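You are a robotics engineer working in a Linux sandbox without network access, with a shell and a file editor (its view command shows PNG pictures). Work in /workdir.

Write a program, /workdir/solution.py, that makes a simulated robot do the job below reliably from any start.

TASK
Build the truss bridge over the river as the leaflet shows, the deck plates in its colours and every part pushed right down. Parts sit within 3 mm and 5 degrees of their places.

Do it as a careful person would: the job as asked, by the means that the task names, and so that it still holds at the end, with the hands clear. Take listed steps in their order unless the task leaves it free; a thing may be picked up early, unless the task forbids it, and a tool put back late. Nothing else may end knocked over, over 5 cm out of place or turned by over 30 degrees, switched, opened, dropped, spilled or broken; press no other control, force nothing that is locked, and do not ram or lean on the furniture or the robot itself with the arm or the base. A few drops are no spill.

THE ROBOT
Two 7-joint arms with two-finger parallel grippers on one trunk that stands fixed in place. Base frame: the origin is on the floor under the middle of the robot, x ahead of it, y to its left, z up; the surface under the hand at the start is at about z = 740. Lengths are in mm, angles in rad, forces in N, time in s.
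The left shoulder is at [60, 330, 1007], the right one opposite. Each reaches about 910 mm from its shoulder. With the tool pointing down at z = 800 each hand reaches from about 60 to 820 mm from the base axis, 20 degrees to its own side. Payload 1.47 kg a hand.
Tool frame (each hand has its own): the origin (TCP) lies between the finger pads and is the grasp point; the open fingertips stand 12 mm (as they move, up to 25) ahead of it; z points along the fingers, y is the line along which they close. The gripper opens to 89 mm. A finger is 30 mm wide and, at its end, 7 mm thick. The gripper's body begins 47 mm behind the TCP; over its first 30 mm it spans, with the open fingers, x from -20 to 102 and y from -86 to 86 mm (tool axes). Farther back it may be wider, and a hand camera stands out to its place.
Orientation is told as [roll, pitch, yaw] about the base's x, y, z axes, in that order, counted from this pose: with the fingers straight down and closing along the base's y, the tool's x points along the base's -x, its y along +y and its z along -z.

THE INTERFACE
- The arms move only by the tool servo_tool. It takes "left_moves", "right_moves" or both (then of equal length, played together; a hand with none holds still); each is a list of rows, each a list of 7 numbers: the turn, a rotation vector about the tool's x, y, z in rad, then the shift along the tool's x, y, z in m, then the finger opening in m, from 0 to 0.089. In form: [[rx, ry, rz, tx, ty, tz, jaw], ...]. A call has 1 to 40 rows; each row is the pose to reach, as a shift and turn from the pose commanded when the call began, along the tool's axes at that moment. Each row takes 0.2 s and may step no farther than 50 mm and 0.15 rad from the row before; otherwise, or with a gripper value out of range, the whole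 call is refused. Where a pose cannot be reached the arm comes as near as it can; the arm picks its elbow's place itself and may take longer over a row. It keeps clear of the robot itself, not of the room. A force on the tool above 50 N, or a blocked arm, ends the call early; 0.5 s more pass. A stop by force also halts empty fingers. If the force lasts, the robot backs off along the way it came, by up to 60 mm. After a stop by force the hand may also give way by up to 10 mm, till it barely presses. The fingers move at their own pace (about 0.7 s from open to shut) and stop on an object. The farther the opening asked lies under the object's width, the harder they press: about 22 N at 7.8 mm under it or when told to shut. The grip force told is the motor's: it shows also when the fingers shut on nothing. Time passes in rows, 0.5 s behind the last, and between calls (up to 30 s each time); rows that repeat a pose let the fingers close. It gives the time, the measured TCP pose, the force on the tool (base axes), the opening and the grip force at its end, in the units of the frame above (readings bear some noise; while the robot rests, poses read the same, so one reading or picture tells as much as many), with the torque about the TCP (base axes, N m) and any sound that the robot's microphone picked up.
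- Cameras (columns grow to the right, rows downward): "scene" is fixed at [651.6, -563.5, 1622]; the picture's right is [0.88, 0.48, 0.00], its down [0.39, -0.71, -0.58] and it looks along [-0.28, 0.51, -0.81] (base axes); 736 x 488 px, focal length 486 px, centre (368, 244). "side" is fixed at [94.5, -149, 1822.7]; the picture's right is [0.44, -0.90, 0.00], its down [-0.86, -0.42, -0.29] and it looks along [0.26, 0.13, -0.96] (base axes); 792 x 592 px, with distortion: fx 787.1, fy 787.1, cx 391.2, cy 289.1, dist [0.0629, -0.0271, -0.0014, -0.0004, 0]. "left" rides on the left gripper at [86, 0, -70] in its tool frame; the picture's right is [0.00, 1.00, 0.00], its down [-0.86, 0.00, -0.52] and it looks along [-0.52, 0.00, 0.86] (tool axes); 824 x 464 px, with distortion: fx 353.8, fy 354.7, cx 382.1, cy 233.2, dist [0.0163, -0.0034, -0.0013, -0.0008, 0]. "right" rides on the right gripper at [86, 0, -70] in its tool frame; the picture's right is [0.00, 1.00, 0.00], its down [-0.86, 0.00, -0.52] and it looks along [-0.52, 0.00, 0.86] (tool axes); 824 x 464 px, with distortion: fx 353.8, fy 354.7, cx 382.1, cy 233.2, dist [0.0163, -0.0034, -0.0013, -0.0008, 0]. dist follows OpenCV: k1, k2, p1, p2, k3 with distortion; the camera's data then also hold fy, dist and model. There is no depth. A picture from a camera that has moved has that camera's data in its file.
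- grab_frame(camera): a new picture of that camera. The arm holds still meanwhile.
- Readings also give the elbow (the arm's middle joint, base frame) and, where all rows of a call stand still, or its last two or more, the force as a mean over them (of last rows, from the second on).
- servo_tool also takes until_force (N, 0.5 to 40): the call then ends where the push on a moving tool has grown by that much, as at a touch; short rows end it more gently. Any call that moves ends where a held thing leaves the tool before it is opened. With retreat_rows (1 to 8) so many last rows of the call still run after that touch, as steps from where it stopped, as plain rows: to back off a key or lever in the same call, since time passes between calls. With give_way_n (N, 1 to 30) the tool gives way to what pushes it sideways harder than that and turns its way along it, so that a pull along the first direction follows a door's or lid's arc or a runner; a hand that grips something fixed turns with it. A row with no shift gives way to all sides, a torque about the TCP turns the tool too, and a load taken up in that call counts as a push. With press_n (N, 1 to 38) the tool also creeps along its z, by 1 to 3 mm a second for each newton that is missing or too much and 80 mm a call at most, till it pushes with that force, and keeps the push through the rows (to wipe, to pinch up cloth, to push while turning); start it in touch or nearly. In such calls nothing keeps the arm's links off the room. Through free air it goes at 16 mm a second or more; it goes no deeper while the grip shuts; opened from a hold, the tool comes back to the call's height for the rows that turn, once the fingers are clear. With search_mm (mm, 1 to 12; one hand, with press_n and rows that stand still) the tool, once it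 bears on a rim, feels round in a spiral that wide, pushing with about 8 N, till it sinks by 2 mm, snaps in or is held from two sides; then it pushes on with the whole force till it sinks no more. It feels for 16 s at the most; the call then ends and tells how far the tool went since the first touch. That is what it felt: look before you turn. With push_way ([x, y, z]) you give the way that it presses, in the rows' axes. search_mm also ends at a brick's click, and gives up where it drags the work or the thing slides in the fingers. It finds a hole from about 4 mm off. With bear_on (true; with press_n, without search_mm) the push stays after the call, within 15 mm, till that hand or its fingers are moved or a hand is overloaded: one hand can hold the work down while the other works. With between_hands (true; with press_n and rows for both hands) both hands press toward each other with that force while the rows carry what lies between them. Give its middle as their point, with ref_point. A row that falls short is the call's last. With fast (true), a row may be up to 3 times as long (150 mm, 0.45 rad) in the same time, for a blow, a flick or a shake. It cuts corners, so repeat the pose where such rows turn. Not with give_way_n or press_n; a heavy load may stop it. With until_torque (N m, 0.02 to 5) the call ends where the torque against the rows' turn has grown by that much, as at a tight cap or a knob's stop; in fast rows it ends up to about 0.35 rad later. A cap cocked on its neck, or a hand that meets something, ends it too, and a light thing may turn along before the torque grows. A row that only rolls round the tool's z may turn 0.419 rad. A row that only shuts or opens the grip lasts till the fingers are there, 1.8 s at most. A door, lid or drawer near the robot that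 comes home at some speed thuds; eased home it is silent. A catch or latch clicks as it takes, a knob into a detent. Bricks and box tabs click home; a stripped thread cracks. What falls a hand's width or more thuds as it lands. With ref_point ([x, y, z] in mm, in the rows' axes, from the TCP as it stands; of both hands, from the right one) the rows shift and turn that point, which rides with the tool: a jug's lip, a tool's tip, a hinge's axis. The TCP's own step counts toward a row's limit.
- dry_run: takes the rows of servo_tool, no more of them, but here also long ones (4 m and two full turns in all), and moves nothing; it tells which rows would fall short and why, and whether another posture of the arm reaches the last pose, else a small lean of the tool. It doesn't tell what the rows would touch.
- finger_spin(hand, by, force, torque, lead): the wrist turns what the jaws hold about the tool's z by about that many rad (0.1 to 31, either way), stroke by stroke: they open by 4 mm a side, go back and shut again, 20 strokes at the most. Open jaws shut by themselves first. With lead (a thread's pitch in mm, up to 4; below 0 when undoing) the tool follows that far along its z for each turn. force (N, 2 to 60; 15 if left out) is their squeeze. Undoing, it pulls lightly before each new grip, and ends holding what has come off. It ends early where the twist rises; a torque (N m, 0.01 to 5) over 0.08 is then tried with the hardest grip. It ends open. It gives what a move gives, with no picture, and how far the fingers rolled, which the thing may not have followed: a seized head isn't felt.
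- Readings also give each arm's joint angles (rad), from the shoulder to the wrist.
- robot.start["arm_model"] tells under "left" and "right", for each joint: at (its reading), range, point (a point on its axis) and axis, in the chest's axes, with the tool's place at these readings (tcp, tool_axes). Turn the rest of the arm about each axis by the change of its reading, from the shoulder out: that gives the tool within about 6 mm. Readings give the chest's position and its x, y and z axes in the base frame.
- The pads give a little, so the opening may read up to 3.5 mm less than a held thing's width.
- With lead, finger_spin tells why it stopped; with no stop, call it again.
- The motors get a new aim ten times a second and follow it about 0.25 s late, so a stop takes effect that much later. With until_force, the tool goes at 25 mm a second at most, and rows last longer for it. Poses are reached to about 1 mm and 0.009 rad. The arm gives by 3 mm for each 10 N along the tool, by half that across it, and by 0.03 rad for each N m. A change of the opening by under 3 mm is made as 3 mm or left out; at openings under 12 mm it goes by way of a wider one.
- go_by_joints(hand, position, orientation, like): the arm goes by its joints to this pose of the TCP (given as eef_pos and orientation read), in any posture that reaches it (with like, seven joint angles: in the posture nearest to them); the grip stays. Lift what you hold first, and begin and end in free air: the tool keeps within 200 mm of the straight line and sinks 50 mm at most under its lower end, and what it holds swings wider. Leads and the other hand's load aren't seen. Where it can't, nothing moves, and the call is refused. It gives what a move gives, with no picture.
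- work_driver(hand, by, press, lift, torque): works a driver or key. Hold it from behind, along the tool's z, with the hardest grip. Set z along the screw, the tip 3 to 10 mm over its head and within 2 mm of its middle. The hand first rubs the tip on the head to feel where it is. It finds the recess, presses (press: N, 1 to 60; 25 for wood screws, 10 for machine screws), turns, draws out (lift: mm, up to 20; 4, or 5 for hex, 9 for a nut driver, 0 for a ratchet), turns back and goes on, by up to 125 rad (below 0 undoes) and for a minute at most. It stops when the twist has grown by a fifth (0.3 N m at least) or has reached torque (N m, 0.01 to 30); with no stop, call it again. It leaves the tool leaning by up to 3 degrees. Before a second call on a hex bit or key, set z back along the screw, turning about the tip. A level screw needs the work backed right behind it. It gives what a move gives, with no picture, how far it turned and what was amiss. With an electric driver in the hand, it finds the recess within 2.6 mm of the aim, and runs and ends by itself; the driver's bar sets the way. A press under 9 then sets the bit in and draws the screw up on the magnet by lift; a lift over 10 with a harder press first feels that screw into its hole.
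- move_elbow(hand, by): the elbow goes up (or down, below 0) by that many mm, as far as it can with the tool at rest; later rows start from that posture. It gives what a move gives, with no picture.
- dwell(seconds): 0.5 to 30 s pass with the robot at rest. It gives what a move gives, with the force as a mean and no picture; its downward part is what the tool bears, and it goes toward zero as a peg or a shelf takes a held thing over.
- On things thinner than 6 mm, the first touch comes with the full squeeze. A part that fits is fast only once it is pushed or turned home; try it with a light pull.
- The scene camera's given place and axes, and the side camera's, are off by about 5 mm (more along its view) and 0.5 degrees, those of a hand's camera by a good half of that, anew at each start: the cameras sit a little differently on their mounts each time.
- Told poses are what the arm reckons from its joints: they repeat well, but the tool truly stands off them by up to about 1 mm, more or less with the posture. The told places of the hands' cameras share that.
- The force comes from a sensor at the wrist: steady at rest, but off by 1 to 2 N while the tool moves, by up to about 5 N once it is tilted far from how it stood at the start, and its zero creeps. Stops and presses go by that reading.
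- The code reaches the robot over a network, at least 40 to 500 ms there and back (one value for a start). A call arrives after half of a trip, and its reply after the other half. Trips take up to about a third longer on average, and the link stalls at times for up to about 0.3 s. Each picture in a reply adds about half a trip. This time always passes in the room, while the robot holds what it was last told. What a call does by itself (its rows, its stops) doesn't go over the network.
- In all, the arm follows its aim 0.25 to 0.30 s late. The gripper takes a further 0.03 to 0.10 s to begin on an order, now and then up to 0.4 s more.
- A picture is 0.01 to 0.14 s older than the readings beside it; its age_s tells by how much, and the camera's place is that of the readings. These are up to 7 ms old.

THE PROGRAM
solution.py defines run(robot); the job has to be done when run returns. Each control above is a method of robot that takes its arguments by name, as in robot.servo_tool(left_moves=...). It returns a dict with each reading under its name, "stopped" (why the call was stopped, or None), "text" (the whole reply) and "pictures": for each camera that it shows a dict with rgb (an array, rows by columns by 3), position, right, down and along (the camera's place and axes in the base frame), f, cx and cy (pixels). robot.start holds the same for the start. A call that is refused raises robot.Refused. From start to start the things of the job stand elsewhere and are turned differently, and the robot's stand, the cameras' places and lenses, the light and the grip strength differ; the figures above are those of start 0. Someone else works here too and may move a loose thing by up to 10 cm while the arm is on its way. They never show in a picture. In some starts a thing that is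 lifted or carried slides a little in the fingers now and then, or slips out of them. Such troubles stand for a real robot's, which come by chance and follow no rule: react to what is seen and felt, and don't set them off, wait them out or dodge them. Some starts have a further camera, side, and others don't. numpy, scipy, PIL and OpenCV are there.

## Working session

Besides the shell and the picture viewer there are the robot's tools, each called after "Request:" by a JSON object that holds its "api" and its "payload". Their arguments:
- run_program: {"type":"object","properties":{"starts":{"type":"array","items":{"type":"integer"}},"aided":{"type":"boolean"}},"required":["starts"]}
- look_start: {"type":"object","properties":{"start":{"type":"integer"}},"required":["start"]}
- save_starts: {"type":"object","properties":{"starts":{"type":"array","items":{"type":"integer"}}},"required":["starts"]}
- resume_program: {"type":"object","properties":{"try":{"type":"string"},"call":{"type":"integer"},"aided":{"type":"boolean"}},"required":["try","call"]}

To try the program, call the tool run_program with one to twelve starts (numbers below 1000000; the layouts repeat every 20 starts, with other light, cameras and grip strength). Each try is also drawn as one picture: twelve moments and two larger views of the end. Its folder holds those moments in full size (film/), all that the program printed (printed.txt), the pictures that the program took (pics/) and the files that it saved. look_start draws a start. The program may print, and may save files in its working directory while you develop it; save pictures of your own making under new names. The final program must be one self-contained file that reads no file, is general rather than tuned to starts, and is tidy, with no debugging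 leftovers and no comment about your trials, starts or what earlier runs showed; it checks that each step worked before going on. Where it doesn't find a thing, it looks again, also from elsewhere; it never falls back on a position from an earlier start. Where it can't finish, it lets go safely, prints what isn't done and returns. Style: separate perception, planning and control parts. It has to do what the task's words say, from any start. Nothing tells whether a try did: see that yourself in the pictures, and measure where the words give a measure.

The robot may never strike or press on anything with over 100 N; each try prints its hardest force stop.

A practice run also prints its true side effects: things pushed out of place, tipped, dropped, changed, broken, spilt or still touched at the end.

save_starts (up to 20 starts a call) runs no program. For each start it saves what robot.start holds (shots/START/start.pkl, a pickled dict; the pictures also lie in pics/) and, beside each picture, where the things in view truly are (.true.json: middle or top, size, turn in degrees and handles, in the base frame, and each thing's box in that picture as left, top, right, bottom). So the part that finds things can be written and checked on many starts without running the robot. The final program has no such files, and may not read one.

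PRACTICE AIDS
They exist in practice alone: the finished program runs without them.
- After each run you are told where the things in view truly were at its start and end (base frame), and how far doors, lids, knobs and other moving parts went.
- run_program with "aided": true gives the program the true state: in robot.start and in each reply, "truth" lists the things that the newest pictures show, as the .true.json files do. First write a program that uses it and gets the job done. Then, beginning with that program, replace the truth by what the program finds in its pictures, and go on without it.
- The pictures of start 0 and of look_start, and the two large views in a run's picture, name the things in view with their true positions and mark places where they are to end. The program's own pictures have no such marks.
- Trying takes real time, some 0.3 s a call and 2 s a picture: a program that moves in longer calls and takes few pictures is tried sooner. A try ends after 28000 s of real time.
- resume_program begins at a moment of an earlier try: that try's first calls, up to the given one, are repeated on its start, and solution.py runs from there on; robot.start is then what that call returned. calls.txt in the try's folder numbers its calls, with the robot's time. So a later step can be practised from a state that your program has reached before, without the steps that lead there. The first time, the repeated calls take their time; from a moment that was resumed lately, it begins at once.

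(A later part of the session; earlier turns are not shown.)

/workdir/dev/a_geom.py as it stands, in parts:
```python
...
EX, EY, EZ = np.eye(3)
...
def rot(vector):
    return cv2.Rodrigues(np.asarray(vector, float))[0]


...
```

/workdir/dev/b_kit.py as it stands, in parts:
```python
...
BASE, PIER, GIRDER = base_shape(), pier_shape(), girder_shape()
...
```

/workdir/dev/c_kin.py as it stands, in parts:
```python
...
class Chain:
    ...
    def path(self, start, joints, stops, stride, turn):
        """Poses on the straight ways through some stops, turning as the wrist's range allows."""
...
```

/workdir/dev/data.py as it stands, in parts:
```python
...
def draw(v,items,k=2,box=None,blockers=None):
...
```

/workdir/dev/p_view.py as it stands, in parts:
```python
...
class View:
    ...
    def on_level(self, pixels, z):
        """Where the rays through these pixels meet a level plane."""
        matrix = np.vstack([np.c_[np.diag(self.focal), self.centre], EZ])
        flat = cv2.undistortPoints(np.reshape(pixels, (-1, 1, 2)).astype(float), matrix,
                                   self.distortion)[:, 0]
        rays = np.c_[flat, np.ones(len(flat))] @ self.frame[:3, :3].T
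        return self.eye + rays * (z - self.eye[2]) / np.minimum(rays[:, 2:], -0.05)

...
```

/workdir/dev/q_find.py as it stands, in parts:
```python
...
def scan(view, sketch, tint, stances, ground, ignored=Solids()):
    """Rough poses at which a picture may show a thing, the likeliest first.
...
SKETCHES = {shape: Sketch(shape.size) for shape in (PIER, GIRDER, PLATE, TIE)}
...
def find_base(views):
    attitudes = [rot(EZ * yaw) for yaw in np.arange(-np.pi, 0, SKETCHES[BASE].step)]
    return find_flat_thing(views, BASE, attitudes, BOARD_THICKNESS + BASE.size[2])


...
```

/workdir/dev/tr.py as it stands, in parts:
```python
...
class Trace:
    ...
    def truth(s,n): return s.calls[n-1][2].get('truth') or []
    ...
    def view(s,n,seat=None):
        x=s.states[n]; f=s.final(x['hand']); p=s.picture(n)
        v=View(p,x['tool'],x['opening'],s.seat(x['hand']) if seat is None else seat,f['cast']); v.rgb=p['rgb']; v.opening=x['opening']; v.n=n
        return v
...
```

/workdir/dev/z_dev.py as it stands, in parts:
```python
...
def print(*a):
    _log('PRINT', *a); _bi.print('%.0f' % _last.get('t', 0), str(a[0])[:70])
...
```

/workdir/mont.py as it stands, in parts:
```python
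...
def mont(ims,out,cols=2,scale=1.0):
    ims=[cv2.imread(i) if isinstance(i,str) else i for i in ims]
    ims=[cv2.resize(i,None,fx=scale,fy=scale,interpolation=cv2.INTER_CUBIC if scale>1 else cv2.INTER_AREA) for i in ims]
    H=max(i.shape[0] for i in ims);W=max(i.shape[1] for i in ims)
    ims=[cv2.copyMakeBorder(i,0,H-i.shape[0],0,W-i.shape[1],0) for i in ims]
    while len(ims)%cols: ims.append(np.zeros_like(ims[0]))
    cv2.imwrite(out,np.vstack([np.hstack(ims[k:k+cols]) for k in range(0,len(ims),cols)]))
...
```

```bash
cd /workdir && cat dev/d_ctl.py dev/g_build.py
```

```text
# ----------------------------------------------------------------------------
# Control: one arm
# ----------------------------------------------------------------------------

class Setback(Exception):
    """A step did not work out as planned."""


class Arm:
    """An arm with its gripper and camera. `aim` is the pose last commanded."""

    TURN = 0.14

    def __init__(self, robot, hand, readings):
        self.robot, self.hand, self.readings = robot, hand, readings
        chest = pose(readings["chest position"], np.array(readings["chest axes"]).T)
        self.chain = Chain(robot.start["arm_model"][hand], chest)
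        self.side = self.chain.side
        self.aim, self.jaw = self.pose, min(self.opening, 89.0)
        picture = robot.start["pictures"][hand]
        axes = Rotation.from_matrix(np.array([picture[k] for k in ("right", "down", "along")]).T)
        self.seat, self.cast = inverse(self.pose) @ pose(picture["position"], axes.as_matrix()), None

    @property
    def pose(self):
        roll, pitch, yaw = self.readings[self.hand + "_orientation"]
        return pose(self.readings[self.hand + "_eef_pos"], tool_axes(yaw, pitch, roll))

    @property
    def opening(self):
        return self.readings[self.hand + "_opening"]

    @property
    def joints(self):
        return np.array(self.readings[self.hand + "_joint angles"])

    def look(self):
        picture = self.robot.grab_frame(camera=self.hand)["pictures"][self.hand]
        return View(picture, self.pose, self.opening, self.seat, self.cast)

    def play(self, poses, **options):
        """One call through some poses; tells whether the last one was reached."""
        steps = [inverse(self.aim) @ tool for tool in poses]
        rows = [[*rotvec(step[:3, :3]), *(step[:3, 3] / 1000), self.jaw / 1000] for step in steps]
        reply = self.robot.servo_tool(**{self.hand + "_moves": rows}, **options)
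        self.readings.update(reply)
        stopped, (distance, angle) = reply["stopped"] or "", gap(poses[-1], self.pose)
        if "now the measured one" in stopped or angle > 0.02:
            self.aim = self.pose
        else:
            self.aim = pose((self.pose if distance > 1.3 else poses[-1])[:3, 3], poses[-1][:3, :3])
        if "left the tool" in stopped:
            raise Setback("The part slipped out of the fingers.")
        return not stopped and distance < 12 and angle < 0.06

    def move(self, *stops, stride=30.0, **options):
        """Goes straight from stop to stop; tells whether the last one was reached."""
        poses = self.chain.path(self.aim, self.joints, stops, stride, self.TURN)
        while poses:
            turned = np.cumsum([gap(a, b)[1] for a, b in zip([self.aim] + poses, poses[:40])])
            count = int(np.sum(turned < 3.0))
            if not self.play(poses[:count], **options):
                return False
            poses = poses[count:]
        return True

    def swing(self, goal):
        """Goes by the joints, high in the free air, into the posture with the elbow upright."""
        yaw, pitch, roll = Rotation.from_matrix(goal[:3, :3] @ FINGERS_DOWN).as_euler("ZYX")
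        try:
            self.readings.update(self.robot.go_by_joints(
                hand=self.hand, position=goal[:3, 3].tolist(), orientation=[roll, pitch, yaw],
                like=self.chain.posture(goal).tolist()))
            self.aim = self.pose
        except self.robot.Refused:
            self.move(goal)

    def raise_elbow(self):
        """The elbow sags sideways over long moves, which takes reach from the wrist."""
        upright = self.chain.posture(self.aim)
        if upright is None:
            return
        sag = self.chain.forward(upright)[1][3] - self.chain.forward(self.joints)[1][3]
        if np.linalg.norm(sag) > 70 and sag[2] > 5:
            try:
                self.readings.update(self.robot.move_elbow(hand=self.hand, by=float(sag[2])))
            except self.robot.Refused:
                pass

    def grip(self, jaw):
        self.jaw = float(np.clip(jaw, 0, 89))
        self.play([self.aim] * 3)

    def press(self, force, poses, **options):
        """Pushes straight down, whatever way the fingers point."""
        self.play(poses, press_n=force, push_way=(-self.aim[2, :3]).tolist(), **options)


# ----------------------------------------------------------------------------
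# Control: the job
# ----------------------------------------------------------------------------

class Builder:
    HOVER = 30.0
    ENTRY = 15.0
    MOST_MOVES = 90
    MOST_SETBACKS = 20
    MOST_SWEEPS = 3

    def __init__(self, robot):
        readings = dict(robot.start)
        self.arms = {hand: Arm(robot, hand, readings) for hand in HANDS}
        self.arm = self.arms["left"]
        self.bench = self.planner = None
        self.steps, self.kit = [], []
        self.held = self.move = None
        self.doubt, self.sweeps, self.halts = None, 0, 0

    # Getting about

    def rest(self, arm, site):
        return pose((340, site[1, 3] / 2 + 420 * arm.side, 1000), tool_axes(arm.side * np.pi / 2))

    def travel(self, goal):
        """Takes the working hand, and what it holds, clear of everything to a pose."""
        arm, load, carried = self.arm, gripper(max(self.arm.jaw, self.arm.opening)), ()
        if self.held:
            part, hold = self.held
            load, carried = load + part.shape.solids.moved(inverse(hold)), (part,)
        arm.raise_elbow()
        stops = self.planner.route(arm.hand, arm.aim, arm.joints, goal, load, self.bench.obstacles(*carried),
                                   50 if self.held and not self.missing() else 90)
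        if stops is None or not arm.move(*stops):
            raise Setback(f"The {arm.hand} hand did not get where it was to go.")

    def park(self):
        rest = self.rest(self.arm, self.bench.site)
        if gap(self.arm.aim, rest)[0] > 10:
            self.travel(rest)

    def work_with(self, hand):
        """Makes a hand the working one; the other waits out of its way."""
        if hand != self.arm.hand:
            self.park()
            self.arm = self.arms[hand]
        return self.arm

    # Looking over the workplace

    def find_site(self):
        for x, y, yaw in ((400, 250, 0.2), (330, 170, 0.6), (480, 200, 0.3), (400, 380, 0.1)):
            for arm in self.arms.values():
                arm.jaw = 89.0
                arm.swing(pose((x, y * arm.side, 1060), tool_axes(yaw * arm.side, 0.45)))
            views = {hand: [arm.look()] for hand, arm in self.arms.items()}
            site = find_base(views["left"] + views["right"])
            if site is not None:
                return site, views
        raise Setback("The river base was not found.")

    def feel_height(self, arm, site):
        """Touches the base with the shut fingers; gives its pose at the height that was felt."""
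        reach, arm.jaw = finger_reach(0) + BASE.size[2] / 2, 0.0
        touch = pose(site[:3, 3] + reach * EZ, arm.aim[:3, :3])
        arm.move(shifted(touch, 70 * EZ))
        arm.move(shifted(touch, 12 * EZ), stride=5, until_force=5)
        arm.move(shifted(touch, -12 * EZ), stride=2, until_force=4)
        rise = arm.pose[2, 3] - touch[2, 3]
        arm.move(shifted(arm.aim, 40 * EZ))
        arm.jaw = 89.0
        return shifted(site, rise * EZ) if abs(rise) < 10 else site

    def calibrate_camera(self, arm, site, views):
        """Learns from the base how a camera sits and tints; gives the base's pose as it sees it."""
        above, around = site[:3, 3] + 142 * EZ, []
        yaws = arm.chain.bearing(above) + arm.side * np.array([1, 3, 5, 7]) * np.pi / 4
        arm.swing(pose(above + 80 * EZ, tool_axes(yaws[0])))
        site = self.feel_height(arm, site)
        for yaw in yaws:
            arm.move(pose(above, tool_axes(yaw)))
            around.append(arm.look())
        arm.move(shifted(arm.aim, 110 * EZ))
        arm.seat, site = calibrate(around, arm.seat, site)
        for view in around + views:
            view.frame = view.tool @ arm.seat
        arm.cast = board_cast(around + views, site)
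        for view in views:
            view.cast, view.masks = arm.cast, {}
        return site

    def survey_poses(self, arm, site):
        return [pose(site[:3, 3] + (x, y * arm.side, z), tool_axes(yaw * arm.side, pitch))
                for x, y, z, yaw, pitch in ((112, 288, 264, 0.4, 0.3), (70, 410, 285, np.pi / 2, 0.45))]

    def read_leaflet(self, views):
        """Finds the leaflet and gives the tints that it shows for the deck plates."""
        for y in (None, -100, -200, 0):
            if y is not None:
                arm = self.work_with("right")
                arm.swing(pose(self.bench.site[:3, 3] + (30, y, 280), tool_axes(-0.2, 0.2)))
                views = [arm.look()]
            plan = find_plan(views, self.bench.site)
            tints = None if plan is None else read_plan(views, plan)
            if tints:
                self.bench.leaflet = Bench.LEAFLET.moved(plan @ inverse(PLAN_ON_LEAFLET))
                return tints
        raise Setback("The leaflet could not be read.")

    def prepare(self):
        site, views = self.find_site()
        self.arms["right"].swing(self.rest(self.arms["right"], site))
        sites = []
        for hand, arm in self.arms.items():
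            sites.append(self.calibrate_camera(arm, site, views[hand]))
            for tool in self.survey_poses(arm, site):
                arm.swing(tool)
                views[hand].append(arm.look())
            arm.swing(self.rest(arm, site))
        site = pose(np.mean(sites, 0)[:3, 3], Rotation.from_matrix(np.array(sites)[:, :3, :3]).mean().as_matrix())
        self.bench = Bench(site)
        self.planner = Planner(self.bench, {hand: arm.chain for hand, arm in self.arms.items()})
        views = views["left"] + views["right"]
        self.steps = building_steps(Part(BASE, None, site), self.read_leaflet(views))
        order = (PLATE, TRUSS, GIRDER, PIER, TIE)
        self.kit = sorted(((place.shape, place.tint) for step in self.steps for place in step),
                          key=lambda kind: order.index(kind[0]))
        self.bench.update(views, self.kit)

    def missing(self):
        return bool(self.bench.lacking(self.kit))

    def look_around(self, point, distance=280):
        """Pictures of a spot from several sides."""
        views = []
        for hand in self.planner.hands_for(point):
            for tool in self.planner.lookouts(hand, point, distance, 0.3 * self.sweeps)[:3 - len(views)]:
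                self.work_with(hand).jaw = 89.0
                try:
                    self.travel(tool)
                    views.append(self.arm.look())
                except Setback as setback:
                    print(setback)
        return views

    def take_stock(self, point):
        views = self.look_around(np.r_[point[:2], self.bench.table + 20])
        self.bench.update(views, self.kit)
        if self.missing():
            self.bench.update(views, self.kit, thorough=True)

    def search(self):
        """Looks again around the spot in doubt and, while parts are missing, everywhere."""
        if self.doubt is not None:
            self.take_stock(self.doubt)
        if self.missing() and self.sweeps < self.MOST_SWEEPS:
            self.sweeps += 1
            for spot in apply(self.bench.site, [(0, 40, 0), (-300, 0, 0), (-380, 220, 0),
                                                (300, 0, 0), (380, 220, 0)]):
                if self.missing():
                    self.take_stock(spot)

    # Handling one part

    def approach(self, move):
        """Brings a hand before a part; tells whether the move is still good on a close look."""
        part = move.part
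        self.work_with(move.hand).jaw = move.jaw
        self.planner.failed.append(move.pick)
        self.travel(backed(move.pick, STANDOFF))
        self.doubt = part.frame[:3, 3]
        views = [self.arm.look()]
        if not self.bench.confirm(views, part, 16):
            self.bench.forget(part)
            raise Setback(f"The {part.shape.name} is no longer where it was.")
        self.planner.failed.pop()
        self.bench.refresh(views, part)
        return self.planner.revise(move) and self.arm.move(backed(move.pick, 50))

    def holding(self):
        return self.held is not None and self.arm.opening > self.move.width / 2

    def regard(self):
        """Measures how the held part sits in the fingers; gives the picture."""
        if not self.holding():
            raise Setback("The part slipped out of the fingers.")
        part, hold = self.held
        views, tool = [self.arm.look()], self.arm.pose
        part.frame = tool @ inverse(hold)
        self.bench.follow_in_hand(views, part, tool)
        self.held = part, inverse(part.frame) @ tool
        return views

    def pick_up(self, move):
        arm, part = self.arm, move.part
        arm.move(move.pick, stride=5, until_force=8)
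        self.planner.failed.append(move.pick)
        if gap(arm.pose, move.pick)[0] > 2.5:
            raise Setback(f"The fingers met something on their way to the {part.shape.name}.")
        arm.grip(0)
        if not -5 < arm.opening - move.grasp.width < 2 or \
                not self.bench.follow_in_hand([arm.look()], part, arm.pose):
            arm.grip(move.jaw)
            raise Setback(f"The fingers did not close on the {part.shape.name}.")
        self.planner.failed.pop()
        self.held, self.move = (part, inverse(part.frame) @ arm.pose), move
        if not arm.move(shifted(arm.aim, self.HOVER * EZ), stride=8):
            raise Setback(f"The {part.shape.name} did not come up freely.")

    def lower(self, target):
        """Lowers the held part until it bears; gives how far over the target it then is."""
        tool = target @ self.held[1]
        self.arm.move(shifted(tool, self.ENTRY * EZ), stride=5, until_force=6)
        self.arm.move(shifted(tool, -5 * EZ), stride=2, until_force=6)
        return self.arm.pose[2, 3] - tool[2, 3]

    def let_go(self, opening):
        """Opens the fingers and backs off; gives pictures of the part from two places."""
        arm, (part, hold) = self.arm, self.held
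        part.frame, self.held = arm.pose @ inverse(hold), None
        self.doubt = part.frame[:3, 3]
        arm.grip(opening)
        arm.move(backed(arm.aim, STANDOFF), stride=15)
        views, aside = [arm.look()], self.planner.aside(arm.hand, arm.aim, opening)
        if aside is not None and arm.move(aside):
            views.append(arm.look())
        return views

    def set_down(self, target, release):
        part, hold = self.held
        self.travel(shifted(target @ hold, self.HOVER * EZ))
        self.regard()
        self.lower(target)
        if not self.bench.confirm(self.let_go(release), part, 12):
            self.bench.parts.remove(part)
            raise Setback(f"The {part.shape.name} did not stay as it was set down.")

    def push_home(self, place):
        """One attempt at setting the held part in; tells whether it went right down."""
        arm, part = self.arm, self.held[0]
        views = self.regard()
        for under in place.supports:
            self.bench.follow_seated(views, under.part, under.nominal[2, 3])
        target = place.goal() @ place.turned_like(part.frame)
        if self.lower(target) > 2.5:
            arm.press(9, [arm.aim] * 3, search_mm=3)
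        arm.press(10, [arm.aim] * 3)
        self.regard()
        # The camera sees a held truss only edge-on, which tells its height less exactly.
        return place.seats_well(part.frame, 5 if part.shape is TRUSS else 2.8)

    def build_in(self, move):
        part, place = move.part, move.place
        self.travel(shifted(move.target @ self.held[1], self.HOVER * EZ))
        for _ in range(3):
            if self.push_home(place):
                break
            self.arm.move(shifted(self.arm.aim, 10 * EZ), shifted(move.target @ self.held[1], self.HOVER * EZ),
                          stride=5)
        else:
            raise Setback(f"The {part.shape.name} would not go into its place.")
        views = self.let_go(move.release)
        if not self.bench.follow_released(views, part):
            self.bench.parts.remove(part)
            raise Setback(f"The {part.shape.name} did not stay in its place.")
        if not place.seats_well(part.frame):
            raise Setback(f"The {part.shape.name} does not sit right.")
        part.frame = part.frame @ place.turned_like(part.frame)
        part.seated, place.part, self.sweeps = True, part, 0
        self.bench.follow_seated(views, part, place.nominal[2, 3])

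    def drag(self, move):
        arm = self.arm
        arm.move(shifted(move.pick, -4 * EZ), stride=4, until_force=4)
        if gap(arm.pose, move.pick)[0] > 5:
            self.planner.failed.append(move.pick)
            raise Setback(f"The fingers did not come down on the {move.part.shape.name}.")
        arm.press(5, [shifted(arm.aim, share * move.shift) for share in np.linspace(0, 1, 20)])
        move.part.frame = shifted(move.part.frame, move.shift)
        arm.move(backed(arm.aim, STANDOFF), stride=15)

    # The whole job

    def next_move(self, places):
        """The next move for one of some open places; the shortest way first."""
        self.bench.slots.update({place: (place.shape, place.goal()) for place in places})
        pairs = [(part, place) for place in places for part in self.bench.loose()
                 if (part.shape, part.tint) == (place.shape, place.tint)]
        for part, place in sorted(pairs, key=lambda pair: gap(pair[0].frame, pair[1].goal())[0]):
            move = self.planner.plan(part, place)
            if move:
                part.stuck, self.halts = False, 0
                return move
        for part, _ in pairs:
            part.stuck, self.doubt = True, part.frame[:3, 3]
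        self.halts += 1
        raise Setback(f"No part can be brought to {places[0].name}.")

    def advance(self, places):
        self.doubt = None
        move = self.next_move(places)
        if not self.approach(move):
            return
        if isinstance(move, Drag):
            self.drag(move)
            return
        self.pick_up(move)
        if move.place:
            self.build_in(move)
        else:
            self.set_down(move.target, move.release)

    def empty_hand(self):
        """After a setback: puts back what the working hand still holds, and backs it off."""
        arm = self.arm
        if self.held:
            arm.grip(0)
        if self.holding():
            arm.move(shifted(arm.aim, 15 * EZ), stride=8)
            self.set_down(self.move.origin, self.move.jaw)
        elif self.held:
            self.bench.parts.remove(self.held[0])
            self.held, self.doubt = None, arm.pose[:3, 3]
        if gripper(arm.opening).moved(arm.pose).clearance(self.bench.obstacles()) < 12:
            arm.move(backed(arm.aim, 50), stride=15)

    def open_places(self):
        """The places of the first step that is not finished."""
        return next(filter(None, ([place for place in step if place.part is None]
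                                  for step in self.steps)), [])

    def build(self):
        troubled, setbacks = self.missing(), 0
        for _ in range(self.MOST_MOVES):
            try:
                if troubled:
                    self.empty_hand()
                    self.search()
                    troubled = False
                if not self.open_places():
                    return
                self.advance(self.open_places())
            except Setback as setback:
                print(setback)
                troubled, setbacks = True, setbacks + 1
                if setbacks == self.MOST_SETBACKS or self.halts > self.MOST_SWEEPS:
                    return

    def withdraw(self):
        """Sets down where it is whatever is still held, and takes the hand clear."""
        if self.holding():
            self.arm.move(shifted(self.arm.aim, (self.bench.table - self.arm.aim[2, 3]) * EZ),
                          stride=5, until_force=6)
            self.let_go(self.move.jaw)
        self.held = None
        self.park()


def run(robot):
    builder = Builder(robot)
    try:
        builder.prepare()
        builder.build()
        builder.withdraw()
    except Setback as setback:
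        print(setback)
    undone = [place.name for step in builder.steps for place in step if place.part is None]
    if undone or not builder.steps:
        print("Not done:", ", ".join(undone) or "the whole bridge")
    else:
        print("The bridge is built.")
```

```bash
cd /workdir && cat dev/z_dev.py dev/tr.py; cat v/sub.py v/lg.sh v/c6.py v/fin.py v/drops.py v/t8.py; ls runs | tail -30
```

```text
# ---- development tracing (not part of the final program) ----
import pickle as _pk, time as _time, traceback as _tb, builtins as _bi
np.set_printoptions(precision=1, suppress=True, linewidth=200)
_out = None; _B = [None]; _last = {}; _calls = []; _states = []
def _log(*a):
    global _out
    if _out is None: _out = open(_OUT, 'w')
    _bi.print('%6.1f' % _last.get('t', 0), '#%d' % len(_calls), *a, file=_out, flush=True)
def print(*a):
    _log('PRINT', *a); _bi.print('%.0f' % _last.get('t', 0), str(a[0])[:70])
_OUT = 'out.txt'
_DROPS = dict(pier=0.15, girder=0.3, plate=0.12, truss=0.55, tie=0.5); _armed = []; _dropped = []; _rng = []
def _arm_drop(s, move):
    if not _rng: _rng.append(np.random.default_rng(int(1000 * abs(s.arms['left'].cast[0] + s.arms['right'].seat[0, 3])) % 99991))
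    r, name = _rng[0], move.part.shape.name; _armed.clear()
    if r.random() < _DROPS.get(name, 0) and _dropped.count(name) < (2 if name in ('plate', 'tie') else 1): _armed.extend([0 if r.random() < 0.12 else 1, r.random(), name, move.width])
def _sabotage(k):
    if not _armed or not _B[0].held: return False
    key = [a for a in k if a.endswith('_moves')][0]; rows = k[key]
    if np.abs(np.array(rows)[:, :6]).max() < 1e-4: return False
    if _armed[0]: _armed[0] -= 1; return False
    cut = int(_armed[1] * len(rows)); wide = min(89, _armed[3] + 14) / 1000
    k[key] = rows[:cut] + [[*rows[min(cut + i, len(rows) - 1)][:6], wide] for i in (0, 1, 2)]
    k[key] = k[key][:40]; _log('DROP', _armed[2], cut, 'of', len(rows)); _dropped.append(_armed[2]); _armed.clear(); return True
class _Robot:
    def __init__(s, r): s.r = r; s.start = r.start; s.Refused = r.Refused
    def __getattr__(s, n):
        def call(**k):
            dropping = n == 'servo_tool' and _sabotage(k)
            try:
                rep = getattr(s.r, n)(**k)
                if dropping: rep['stopped'] = 'INJECTED: the held thing left the tool; the commanded pose is now the measured one'
            except s.Refused as e:
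                _calls.append((n, k, str(e))); _log('REFUSED', n, e); raise
            light = dict(rep); light['pictures'] = {c: {a: b for a, b in p.items() if a != 'rgb'} for c, p in (rep.get('pictures') or {}).items()}
            _calls.append((n, k, light)); _last.update(rep)
            if rep.get('stopped') and 'changed by as much' not in rep['stopped']: _log('   STOP', rep['stopped'][:150])
            for l in rep.get('text', '').split('\n'):
                if n != 'grab_frame' and l and not l.startswith(('left_', 'right_', 'chest', 't:', 'truth', 'stopped', 'stops so', 'left joints', 'right joints', 'head pan')): _log('   TXT', l[:170])
            return rep
        return call
_NAMES = {'base': 'river base', 'pier': 'bridge pier', 'girder': 'pegged girder', 'plate': 'deck plate', 'truss': 'side truss', 'tie': 'notched tie'}
def _centre(shape, frame):
    c = shape.solids.corners().reshape(-1, 3); return apply(frame, (c.min(0) + c.max(0)) / 2)
def _err(part, frame=None):
    frame = part.frame if frame is None else frame
    T = [t for t in _last.get('truth') or [] if t['name'] == _NAMES[part.shape.name]]
    c = _centre(part.shape, frame); s = '%s %s at %s tilt %.1f' % (part.tint, part.shape.name, c, np.degrees(np.arccos(np.clip(frame[2, 2], -1, 1))))
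    if T:
        t = min(T, key=lambda t: np.linalg.norm(t['centre'] - c)); s += ' | err %s truetilt %s' % (c - t['centre'], t['tilt'])
    return s
def _wrap(cls, name, after=None, before=None):
    old = getattr(cls, name)
    def new(self, *a, **k):
        if before: before(self, *a, **k)
        t0 = _time.process_time(); r = old(self, *a, **k); _last['cpu'] = _time.process_time() - t0
        if after: after(self, r, *a, **k)
        return r
    setattr(cls, name, new)
_cr = []
_credit = credit
def credit(*a, **k):
    c = _credit(*a, **k); _cr.append(c); return c
def _clear(*a, **k): _cr.clear()
def _best(): return '%.2f' % max(_cr, default=0)
def _snap(arm, view):
    b = _B[0]
    _states.append(dict(call=len(_calls), hand=arm.hand, seat=arm.seat, cast=arm.cast, tool=arm.pose, opening=arm.opening, site=b.bench and b.bench.site, leaflet=b.bench and (b.bench.leaflet.frames, b.bench.leaflet.halves),
                        held=b.held and (b.bench.parts.index(b.held[0]), b.held[1]),
                        slots=[(k.name, f) for k, f in b.bench.slots.values()] if b.bench else [], parts=[(p.shape.name, p.tint, p.frame, p.seated) for p in (b.bench.parts if b.bench else [])]))
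_wrap(Arm, 'look', _snap)
_wrap(Arm, 'raise_elbow', lambda s, r: np.abs(_last['j'] - s.joints).max() > 0.02 and _log('   elbow', np.round(_last['j'], 2).tolist(), np.round(s.joints, 2).tolist()), lambda s: _last.update(j=s.joints))
_wrap(Bench, 'confirm', lambda s, r, v, p, reach: _log('  confirm', r, _best(), _err(p)), _clear)
_wrap(Bench, 'follow', lambda s, r, v, p, *a: _log('  follow', r, _best(), _err(p)), _clear)
_wrap(Bench, 'follow_seated', lambda s, r, v, p, h: _log('   seated', _err(p)))
_wrap(Bench, 'candidates', lambda s, r, v, sh, t, th: _log('  candidates', sh.name, t, th, '%.0fs' % _last['cpu'], [('%.2f' % c, p.frame[:3, 3].round().tolist()) for c, p in r[:6]]))
_wrap(Bench, 'update', lambda s, r, *a, **k: [_log('  known', _err(p)) for p in s.loose()])
_wrap(Builder, 'calibrate_camera', lambda s, r, arm, *a: _log('cal', arm.hand, r[:3, 3], arm.seat[:3, 3], (100 * arm.cast).round()))
_wrap(Builder, 'read_leaflet', lambda s, r, v: _log('leaflet', r, s.bench.leaflet.frames[0, :3, 3]))
_wrap(Builder, 'lower', lambda s, r, t: _log('  lowered %.1f' % r, 'F', _last[s.arm.hand + '_wrist_force'], 'off', (s.arm.pose - t @ s.held[1])[:3, 3], np.degrees(rotvec(s.arm.pose[:3, :3] @ (t @ s.held[1])[:3, :3].T))))
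_wrap(Arm, 'press', lambda s, r, f, p, **k: _log('  pressed', k, s.pose[:3, 3] - _last['p0'], 'F', _last[s.hand + '_wrist_force']), lambda s, *a, **k: _last.update(p0=s.pose[:3, 3]))
_wrap(Place, 'seats_well', lambda s, r, f, *a: _log('  seats', r, [(apply(f @ s.turned_like(f), q) - apply(s.goal(), q)).round(1).tolist() for _, q in s.seats]))
def _move(s, m, *a):
    _log(type(m).__name__, m.hand, _err(m.part), 'pick', m.pick[:3, 3], m.pick[:3, 2].round(2).tolist(), 'jaw %.0f' % m.jaw, getattr(m, 'place', None) and m.place.name)
_wrap(Builder, 'approach', None, _move)
_wrap(Builder, 'pick_up', lambda s, r, m: _log('  picked', s.arm.opening, _last[s.arm.hand + '_finger_force'], 'to', m.target[:3, 3]))
_wrap(Builder, 'pick_up', None, _arm_drop)
_wrap(Builder, 'feel_height', lambda s, r, arm, site: _log('felt %.1f (seen %.1f)' % (r[2, 3], site[2, 3])))
_calibrate = calibrate
def calibrate(views, seat, frame):
    r = _calibrate(views, seat, frame); _log('support %.2f' % support(views, BASE, r[1])); return r
_wrap(Builder, '__init__', lambda s, r, robot: _B.__setitem__(0, s))
_run = run
def run(robot):
    t0 = _time.process_time()
    try: _run(_Robot(robot))
    except Exception:
        _log(_tb.format_exc()); _bi.print(_tb.format_exc()[-600:])
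    finally:
        _log('cpu %.0f' % (_time.process_time() - t0))
        if _OUT == 'out.txt':
            start = dict(robot.start); start['pictures'] = {}
            _pk.dump((start, _calls, _states), open('trace.pkl', 'wb'))
# offline access to traces:  from tr import *;  T=Trace('009_start101')
import sys,os,glob,pickle,numpy as np,cv2,time
sys.path.insert(0,'/workdir/dev'); sys.path.insert(0,'/workdir')
from data import code,draw,draw_solids,G,true_pose,NAME
from mont import mont
exec(code('a_geom','b_shape','b_kit','p_view','q_find','r_bench','c_kin','e_plan','d_ctl','g_build'),globals()); G.update(globals())
np.set_printoptions(precision=2,suppress=True,linewidth=190)
SHAPES={s.name:s for s in (BASE,PIER,GIRDER,PLATE,TRUSS,TIE)}
class Trace:
    def __init__(s,run):
        s.dir=f'/workdir/runs/{run}'; s.start,s.calls,st=pickle.load(open(s.dir+'/trace.pkl','rb')); s.states={x['call']:x for x in st}
        s.files=sorted([f for f in glob.glob(s.dir+'/pics/*.png') if not os.path.basename(f).startswith('000')],key=lambda f:int(os.path.basename(f).split('_')[0]))
        s.file=dict(zip(s.states,s.files))
    def picture(s,n):
        p=dict(next(iter(s.calls[n-1][2]['pictures'].values()))); p['rgb']=cv2.imread(s.file[n])[:,:,::-1]; return p
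    def truth(s,n): return s.calls[n-1][2].get('truth') or []
    def final(s,hand): return [x for x in s.states.values() if x['hand']==hand][-1]
    def seat(s,hand):
        f=s.final(hand)
        if 'seat' in f: return f['seat']
        if hand not in s.__dict__:
            N=[n for n in s.states if s.states[n]['hand']==hand][:5]; p=s.picture(N[0])
            seat=inverse(s.states[N[0]]['tool'])@pose(p['position'],Rotation.from_matrix(np.array([p[k] for k in('right','down','along')]).T).as_matrix())
            s.__dict__[hand]=calibrate([s.view(n,seat) for n in N[1:]],seat,list(s.states.values())[-1]['site'])
        return s.__dict__[hand][0]
    def view(s,n,seat=None):
        x=s.states[n]; f=s.final(x['hand']); p=s.picture(n)
        v=View(p,x['tool'],x['opening'],s.seat(x['hand']) if seat is None else seat,f['cast']); v.rgb=p['rgb']; v.opening=x['opening']; v.n=n
        return v
    def bench(s,n):
        x=s.states[n]; y=x if x['site'] is not None else list(s.states.values())[-1]; b=Bench(y['site']); b.leaflet=Solids(*y['leaflet']); b.parts=[]
        b.slots.update({k:(SHAPES[a],f) for k,(a,f) in enumerate(x.get('slots',[]))})
        for name,tint,f,seated in x['parts']:
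            p=Part(SHAPES[name],tint,f); p.seated=seated; b.parts.append(p)
        b.held=x['held'] and (b.parts[x['held'][0]],x['held'][1])
        if b.held: b.held[0].frame=x['tool']@inverse(b.held[1])
        return b
    def chains(s):
        S=s.start; return {h:Chain(S['arm_model'][h],pose(S['chest position'],np.array(S['chest axes']).T)) for h in HANDS}
    def show(s,n,k=1,marks=True):
        v=s.view(n); b=s.bench(n)
        im=draw(v,[(p.shape,p.frame) for p in b.parts]+[(BASE,b.site)] if marks else [],k,blockers=b.standing().grown(-0.3))
        cv2.putText(im,f'#{n}',(5,18),0,0.6,(0,255,255),2); return im
if __name__=='__main__':   # tr.py run marks cols scale n...
    T=Trace(sys.argv[1]); mont([T.show(int(n),float(sys.argv[4]),sys.argv[2]=='1') for n in sys.argv[5:]],'/workdir/v/a.png',int(sys.argv[3]))
def sub(p,old,new):
    p='/workdir/dev/'+p+'.py'; s=open(p).read(); assert s.count(old)==1,(p,old,s.count(old)); open(p,'w').write(s.replace(old,new))
def between(p,a,b,new):
    p='/workdir/dev/'+p+'.py'; s=open(p).read(); assert s.count(a)==1,(p,a,s.count(a)); i=s.index(a); j=s.index(b,i+1) if b else len(s); open(p,'w').write(s[:i]+new+s[j:])
#!/bin/bash
# lg.sh run pattern before after max
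grep -v " known \|candidates\|   elbow" runs/$1/out.txt | grep -m ${5:-1} -B ${3:-10} -A ${4:-1} -e "$2" | sed 's/  */ /g; s/truetilt/tt/; s/stopped in row//; s/on the base//' | cut -c1-170
import sys; sys.path.insert(0,'/workdir/dev')
from tr import *
T=Trace(sys.argv[1])
for n in map(int,sys.argv[2:]):
    name,k,r=T.calls[n-1]
    if name=='grab_frame': continue
    h=[h for h in HANDS if h+'_moves' in k or k.get('hand')==h or k.get('camera')==h][0]
    rows=np.array(k.get(h+'_moves',[[0]*7]))
    print(n,name,h,{a:b for a,b in k.items() if 'moves' not in a},len(rows),'last',rows[-1,:3],rows[-1,3:]*1000,'\n   ->',r[h+'_eef_pos'],r[h+'_orientation'],'op',r[h+'_opening'],'F',r[h+'_wrist_force'],'J',r[h+'_joint angles'],(r['stopped'] or '')[:120])
import sys; sys.path.insert(0,'/workdir/dev')
from tr import *
NOM={'bridge pier':[(0,y,785) for y in(-105,105)],'pegged girder':[(0,0,814)],'deck plate':[(0,y,820) for y in PLATE_PLACES],'side truss':[(x,0,839) for x in(-31,31)],'notched tie':[(0,y,882) for y in TIE_PLACES]}
for run in sorted(sum((glob.glob(f'runs/{p}_start*') for p in sys.argv[1:]),[])):
    T=Trace(run[5:]); bases=[]; last={}
    for n in T.states:
        for t in T.truth(n):
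            if t['name']=='river base':
                b=(*t['centre'][:2],t['yaw'])
                if not bases or bases[-1][1]!=b: bases.append((n,b))
    B=np.array([*bases[0][1][:2],0])
    for n in T.states:
        for t in T.truth(n):
            for k,p in enumerate(NOM.get(t['name'],[])):
                d=t['centre']-B-p
                if np.abs(d).max()<6: last[t['name'],k]=d[:2].astype(int).tolist()
    print(run[5:],'base',[(n,np.subtract(b,bases[0][1]).astype(int).tolist()) for n,b in bases[1:]],*[name.split()[1][:2]+str([last.get((name,k)) for k in range(len(NOM[name]))]).replace(' ','').replace('],[',' ').replace('[','').replace(']','') for name in NOM])
import sys; sys.path.insert(0,'/workdir/dev')
from tr import *
import re
for d in sorted(glob.glob(f'runs/{sys.argv[1]}_start*/trace.pkl')):
    run=d.split('/')[1]; T=Trace(run); site=T.bench(list(T.states)[-1]).site
    L=open(f'runs/{run}/out.txt').read().split('\n'); tag=''
    for i,l in enumerate(L):
        m=re.search(r'Move (\w+) (\w+) (\w+) at',l)
        if m: part=m.group(3)
        if ' DROP ' in l: tag=' '.join(l.split()[-3:])
        if 'left the tool' in l and 'STOP' in l:
            n=int(l.split()[1][1:]); name,kw,r=T.calls[n-1]; h='left' if 'left_moves' in kw else 'right'
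            p=np.array(r[h+'_eef_pos']); best=None
            before=[t for m in [m for m in T.states if m<n][-6:] for t in T.truth(m)]
            for m in [m for m in T.states if m>n][:3]:
                for t in T.truth(m):
                    if part in t['name'] and not any(np.linalg.norm(np.subtract(t['centre'],u['centre']))<3 for u in before):
                        if best is None or np.linalg.norm(t['centre']-p)<np.linalg.norm(best['centre']-p): best=t
            nx=[x for x in L[i+2:] if ' Move ' in x or 'PRINT' in x or ' Drag ' in x][0]
            loc=lambda q: apply(inverse(site),q).round().astype(int).tolist()
            print(run[-3:],f'#{n}',part,tag or 'REAL','tool',loc(p),'->',best and (loc(best['centre']),best['yaw'],best['tilt']),'| +%.0fs'%(float(nx.split()[0])-float(l.split()[0])),' '.join(nx.split()[2:6])); tag=''
# offline planner test on the true layouts
import sys,time,json; sys.path.insert(0,'dev'); sys.path.insert(0,'.')
from data import *
use(globals(),'a_geom','b_shape','b_kit','p_view','q_find','r_bench','c_kin','e_plan')
def world(s):
    S=pickle.load(open(f'shots/{s}/start.pkl','rb')); seen={}
    ch={h:Chain(S['arm_model'][h],pose(S['chest position'],np.array(S['chest axes']).T)) for h in HANDS}
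    for f in glob.glob(f'shots/{s}/pics/*.true.json'):
        T=json.load(open(f)); T=T if isinstance(T,list) else T.get('things',T)
        for t in T: seen[t['name'],tuple(t['centre'])]=t
    T=list(seen.values()); B=pose([t for t in T if t['name']=='river base'][0]['centre'],rot(-EZ*np.pi/2))
    b=Bench(B); b.parts=[]; lf=pickle.load(open('v/leaflets.pkl','rb')).get(s); b.leaflet=b.LEAFLET.moved(pose([*lf['centre'][:2],740],rot(EZ*np.radians(lf['yaw'])))@pose([0,-96.5,0]) if lf else B@pose((0,203,-18)))
    for t in T:
        if t['name'] not in NAME or t['name']=='river base': continue
        sh=globals()[NAME[t['name']]]; f=true_pose(t)
        if sh is TRUSS: f[2,3]+=37.5
        if t['tilt']>60: f=f@pose(axes=rot(EX*np.pi/2))
        elif t['tilt']>3:
            sl=b.slope(sh,f)
            if np.linalg.norm(sl)>0.01: f[:3,:3]=rot(unit(sl)*np.radians(t['tilt']))@f[:3,:3]
            f[2,3]-=min(0,sh.solids.moved(f).clearance(b.grounds))
        b.parts.append(Part(sh,'wood',f))
    for side in(1,-1):
        for p,c in zip(sorted([p for p in b.parts if p.shape is PLATE],key=lambda p:side*p.frame[1,3])[:3],PLATE_TINTS): p.tint=c
    return b,ch
if __name__=='__main__':
  for s in range(int(sys.argv[1]),20,int(sys.argv[2])):
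    b,ch=world(s); P=Planner(b,ch); out=[]; t0=time.time(); tr=0
    for step in building_steps(Part(BASE,None,b.site),['red','yellow','blue','blue','yellow','red']):
        for place in step:
            part=min([p for p in b.loose() if p.shape is place.shape and p.tint==place.tint],key=lambda p:gap(p.frame,place.goal())[0])
            txt=''
            for k in range(5):
                m=P.plan(part,place)
                if isinstance(m,Drag): txt+=' DRAG%s %s'%(m.shift,m.pick[:3,2]); part.frame=shifted(part.frame,m.shift); continue
                if m is None: txt+=' NONE@%s'%apply(inverse(b.site),part.frame[:3,3]).round(); part.frame=place.goal(); break
                e=m.target@m.grasp.hold; t1=time.time()
                load=gripper(m.grasp.width)+part.shape.solids.moved(inverse(m.grasp.hold))
                r=P.route(m.hand,shifted(m.pick,30*EZ),ch[m.hand].posture(m.pick),shifted(e,30*EZ),load,b.obstacles(part),50); tr+=time.time()-t1
                lean=lambda T:round(np.degrees(np.arccos(-T[2,2])))
                if k or not m.place or lean(e)>3 or r is None or m.grasp.cost>2.2 or m.jaw-m.grasp.width<10: txt+=' [%s %d>%d w%.0f+%.0f c%.1f %s]'%(m.hand[0],lean(m.pick),lean(e),m.grasp.width,m.jaw-m.grasp.width,m.grasp.cost,'NOROUTE' if r is None else '')
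                part.frame=m.target
                if m.place: break
            part.frame=place.goal(); part.seated=True; place.part=part
            if txt: out.append(part.shape.name+txt)
    print(s,'%.0fs/%.0fs'%(time.time()-t0,tr),'; '.join(out),flush=True)
010_start107
010_start108
010_start109
010_start110
010_start112
011_start0
012_start111
012_start113
012_start114
012_start115
012_start116
012_start117
012_start118
012_start119
012_start121
012_start125
012_start126
012_start129
013_start200
013_start201
013_start202
013_start203
013_start204
013_start205
013_start208
013_start210
013_start212
013_start213
013_start217
013_start218
```

```bash
cd /workdir && export OMP_NUM_THREADS=1 OPENBLAS_NUM_THREADS=1 && head -30 runs/013_start210/out.txt | cut -c1-200; grep -h "support\| cal \|felt" runs/013_start*/out.txt | cut -c1-120 | head -80; python - <<'E'
import sys; sys.path.insert(0,'dev')
from tr import *
T=Trace('013_start210'); print([(n,T.states[n]['hand']) for n in list(T.states)[:16]])
E
```

```text
  16.3 #10 felt 758.2 (seen 757.0)
  28.2 #19 support 0.35
  28.2 #19 cal left [360.  -89.3 758.2] [ 86.6  -2.5 -70.2] [ 11. -13.]
  47.4 #29 felt 758.0 (seen 757.0)
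  59.3 #38 support 0.38
  59.3 #38 cal right [364.4 -90.1 758. ] [ 89.1   1.2 -72.8] [ 11. -12.]
  69.2 #43 leaflet ['red', 'yellow', 'blue', 'blue', 'yellow', 'red'] [ 645.6 -104.6  871.7]
  69.2 #43   confirm True 0.62 wood truss at [469.  -88.4 798.1] tilt 0.0 | err [-4.   1.6  0.1] truetilt 0
  69.2 #43   confirm True 0.66 wood truss at [519.4 -87.9 798.1] tilt 0.0 | err [-3.6  2.1  0.1] truetilt 0
  69.2 #43   candidates plate blue False 1s [('0.84', [368.0, 249.0, 756.0]), ('0.83', [368.0, 249.0, 756.0]), ('0.56', [469.0, -417.0, 756.0])]
  69.2 #43   candidates plate yellow False 2s [('0.77', [278.0, 290.0, 756.0]), ('0.74', [278.0, 289.0, 756.0]), ('0.67', [279.0, 289.0, 759.0]), ('0.60', [248.0, -493.0, 757.0]), ('0.60', [248.0, -49
  69.2 #43   candidates plate red False 1s [('0.86', [447.0, 241.0, 756.0]), ('0.47', [391.0, -551.0, 745.0]), ('0.47', [391.0, -551.0, 745.0])]
  69.2 #43   candidates girder wood False 9s [('0.54', [263.0, -89.0, 756.0]), ('0.46', [271.0, -90.0, 756.0]), ('0.17', [540.0, -105.0, 759.0]), ('0.13', [539.0, -41.0, 760.0]), ('0.10', [540.0, -131
  69.2 #43   candidates pier wood False 16s [('0.85', [549.0, 205.0, 780.0]), ('0.73', [549.0, 205.0, 779.0]), ('0.66', [517.0, -512.0, 769.0]), ('0.64', [549.0, 205.0, 780.0]), ('0.57', [549.0, 205.0
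  69.2 #43   candidates tie wood False 13s [('0.69', [361.0, 100.0, 759.0]), ('0.69', [361.0, 100.0, 759.0]), ('0.57', [244.0, -333.0, 759.0]), ('0.57', [475.0, -93.0, 759.0]), ('0.57', [361.0, 100.0,
  69.2 #43   known wood truss at [469.  -88.4 798.1] tilt 0.0 | err [-4.   1.6  0.1] truetilt 0
  69.2 #43   known wood truss at [519.4 -87.9 798.1] tilt 0.0 | err [-3.6  2.1  0.1] truetilt 0
  69.2 #43   known blue plate at [368.5 248.9 756.1] tilt 0.0 | err [0.5 0.9 0.1] truetilt 0
  69.2 #43   known blue plate at [ 469.2 -416.8  756.1] tilt 0.0 | err [-4.8  1.2  0.1] truetilt 0
  69.2 #43   known yellow plate at [277.6 289.5 756.1] tilt 0.0 | err [0.6 0.5 0.1] truetilt 0
  69.2 #43   known yellow plate at [ 248.2 -493.2  757.3] tilt 12.4 | err [-2.8  2.8  6.3] truetilt 11
  69.2 #43   known red plate at [446.5 241.  756.1] tilt 0.0 | err [0.5 1.  0.1] truetilt 0
  69.2 #43   known wood girder at [263.5 -89.1 760.1] tilt 0.0 | err [-5.5  0.9  0.1] truetilt 0
  69.2 #43   known wood pier at [548.8 205.4 780.1] tilt 0.0 | err [0.8 1.4 0.1] truetilt 0
  69.2 #43   known wood pier at [ 517.2 -512.   769.1] tilt 0.0 | err [-4.8  1.   0.1] truetilt 0
  69.2 #43   known wood tie at [361.   99.9 759.2] tilt 0.0 | err [1.  0.9 0.2] truetilt 0
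  69.2 #43   known wood tie at [ 244.1 -333.1  759.1] tilt 0.0 | err [-1.9  5.9  0.1] truetilt 0
  69.2 #43   known wood tie at [474.8 -92.8 758.7] tilt 7.7 | err [ 114.8 -191.8   -0.3] truetilt 0
 110.6 #49   confirm False 0.38 wood truss at [469.  -88.4 798.1] tilt 0.0 | err [-4.   1.6  0.1] truetilt 0
 110.6 #49   confirm True 0.75 red plate at [447.2 233.9 756.1] tilt 0.0 | err [ 1.2 -6.1  0.1] truetilt 0
  20.1 #10 felt 757.8 (seen 755.8)
  36.0 #19 support 0.77
  36.0 #19 cal left [370.4  60.  757.8] [ 86.9  -1.4 -72. ] [ 10. -14.]
  60.7 #29 felt 758.0 (seen 755.8)
  76.8 #38 support 0.78
  76.8 #38 cal right [370.   60.1 758. ] [ 88.8   0.  -76.7] [  8. -12.]
  18.1 #10 felt 757.7 (seen 760.6)
  30.7 #19 support 0.80
  30.7 #19 cal left [370.4  10.6 757.7] [ 84.9  -0.1 -67.4] [ 10. -17.]
  51.4 #29 felt 757.9 (seen 760.6)
  63.9 #38 support 0.75
  63.9 #38 cal right [369.9  10.3 757.9] [ 85.   -3.7 -74.4] [ 10. -15.]
  19.6 #10 felt 757.9 (seen 759.9)
  34.2 #19 support 0.79
  34.2 #19 cal left [370.1  60.3 757.9] [ 89.1   1.6 -75.1] [ 7. -8.]
  56.9 #29 felt 757.9 (seen 759.9)
  71.5 #38 support 0.77
  71.5 #38 cal right [370.2  59.9 757.9] [ 87.2   4.1 -68.9] [ 4. -9.]
  16.7 #10 felt 757.9 (seen 758.2)
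  28.9 #19 support 0.79
  28.9 #19 cal left [420.2 -39.7 757.9] [ 87.1   0.9 -71.7] [  7. -17.]
  50.5 #29 felt 757.8 (seen 758.2)
  62.8 #38 support 0.77
  62.8 #38 cal right [419.8 -39.6 757.8] [ 86.2  -1.5 -67. ] [  8. -18.]
  18.0 #10 felt 758.0 (seen 757.7)
  31.1 #19 support 0.73
  31.1 #19 cal left [369.3   9.6 758. ] [ 82.9  -2.4 -63.7] [  8. -15.]
  53.8 #29 felt 758.1 (seen 757.7)
  67.0 #38 support 0.80
  67.0 #38 cal right [370.    9.9 758.1] [ 85.6   0.4 -71.6] [  4. -13.]
  20.8 #10 felt 757.8 (seen 755.9)
  36.4 #19 support 0.79
  36.4 #19 cal left [370.5  60.7 757.8] [ 87.3   1.6 -72.2] [  6. -12.]
  60.6 #29 felt 757.6 (seen 755.9)
  75.9 #38 support 0.76
  75.9 #38 cal right [370.4  59.9 757.6] [ 90.3   1.8 -76.4] [  7. -13.]
  17.2 #10 felt 757.9 (seen 756.3)
  30.2 #19 support 0.75
  30.2 #19 cal left [420.  -39.6 757.9] [ 85.6  -0.7 -71.3] [ 10. -16.]
  52.1 #29 felt 758.1 (seen 756.3)
  65.3 #38 support 0.79
  65.3 #38 cal right [420.1 -39.5 758.1] [ 86.    0.1 -70.8] [ 10. -15.]
  16.3 #10 felt 758.2 (seen 757.0)
  28.2 #19 support 0.35
  28.2 #19 cal left [360.  -89.3 758.2] [ 86.6  -2.5 -70.2] [ 11. -13.]
  47.4 #29 felt 758.0 (seen 757.0)
  59.3 #38 support 0.38
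  59.3 #38 cal right [364.4 -90.1 758. ] [ 89.1   1.2 -72.8] [ 11. -12.]
  16.8 #10 felt 757.9 (seen 756.5)
  29.2 #19 support 0.72
  29.2 #19 cal left [419.7  10.2 757.9] [ 84.7  -2.8 -69.7] [  8. -14.]
  50.7 #29 felt 757.8 (seen 756.5)
  63.2 #38 support 0.77
  63.2 #38 cal right [419.9   9.9 757.8] [ 86.3   0.3 -71.8] [  7. -12.]
  18.3 #10 felt 757.9 (seen 758.6)
  32.6 #19 support 0.69
  32.6 #19 cal left [370.   59.7 757.9] [ 86.7  -0.1 -67.9] [  6. -14.]
  57.0 #29 felt 757.8 (seen 758.6)
  71.2 #38 support 0.71
  71.2 #38 cal right [369.7  60.  757.8] [ 85.4  -0.9 -71.3] [ 12. -19.]
  16.8 #10 felt 758.4 (seen 757.4)
  29.1 #19 support 0.70
  29.1 #19 cal left [419.5  59.1 758.4] [ 88.4   1.4 -68.3] [  6. -18.]
  49.6 #29 felt 758.1 (seen 757.4)
  61.9 #38 support 0.77
  61.9 #38 cal right [420.2  59.8 758.1] [ 84.3  -0.1 -69.3] [  4. -16.]
  16.8 #10 felt 758.2 (seen 755.9)
  29.2 #19 support 0.78
  29.2 #19 cal left [420.3  60.  758.2] [ 87.2   0.9 -72.4] [  9. -14.]
  49.5 #29 felt 757.8 (seen 755.9)
  62.0 #38 support 0.70
  62.0 #38 cal right [420.1  59.9 757.8] [ 83.8   1.1 -68. ] [  8. -14.]
[(3, 'left'), (4, 'right'), (12, 'left'), (14, 'left'), (16, 'left'), (18, 'left'), (21, 'left'), (23, 'left'), (31, 'right'), (33, 'right'), (35, 'right'), (37, 'right'), (40, 'right'), (42, 'right'), (45, 'right'), (47, 'right')]
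```

```bash
cd /workdir && export OMP_NUM_THREADS=1 OPENBLAS_NUM_THREADS=1 && python - <<'E'
import sys; sys.path.insert(0,'dev')
from tr import *
T=Trace('013_start210')
x=T.states[12]
print([t for t in T.truth(12) if t['name']=='river base'])
vs=[T.view(n,T.states[n]['seat']) for n in (3,4)]
for v in vs: v.cast=np.median(v.chroma[::8,::8],(0,1))
f=find_base(vs); print(f)
att=[rot(EZ * yaw) for yaw in np.arange(-np.pi, 0, SKETCHES[BASE].step)]
for v in vs:
    for s,fr in scan(v,SKETCHES[BASE],None,[(att,25)],lambda view,p,h: view.on_level(p,740+h)): print(round(s,2),fr[:3,3],np.degrees(np.arctan2(fr[1,0],fr[0,0])))
ims=[draw(v,[(BASE,f)],1) for v in vs]+[draw(T.view(n,T.states[n]['seat']),[(BASE,f)],1) for n in (12,14)]
mont(ims,'v/a.png',2)
E
```

```text
[{'name': 'river base', 'centre': [370.0, -90.0, 758.0], 'size': [320.0, 110.0, 14.0], 'yaw': -90.0, 'tilt': 0, 'foot_top_z': [751.0, 765.0]}]
[[  0.     1.    -0.   361.75]
 [ -1.     0.     0.   -92.05]
 [  0.     0.     1.   756.97]
 [  0.     0.     0.     1.  ]]
0.79 [374.19 -85.45 758.  ] -89.99634866291137
0.69 [373.65 -51.15 758.  ] -89.99634866291137
0.64 [ 373.01 -111.17  758.  ] -89.99634866291137
0.59 [ 374.38 -138.62  758.  ] -89.99634866291137
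0.59 [357.2  -76.68 758.  ] -99.47041722471018
0.9 [362.02 -91.57 758.  ] -89.99634866291137
0.74 [ 362.35 -111.71  758.  ] -89.99634866291137
0.72 [362.15 -69.37 758.  ] -89.99634866291137
0.69 [ 362.68 -131.92  758.  ] -89.99634866291137
0.66 [361.83 -49.41 758.  ] -89.99634866291137
```

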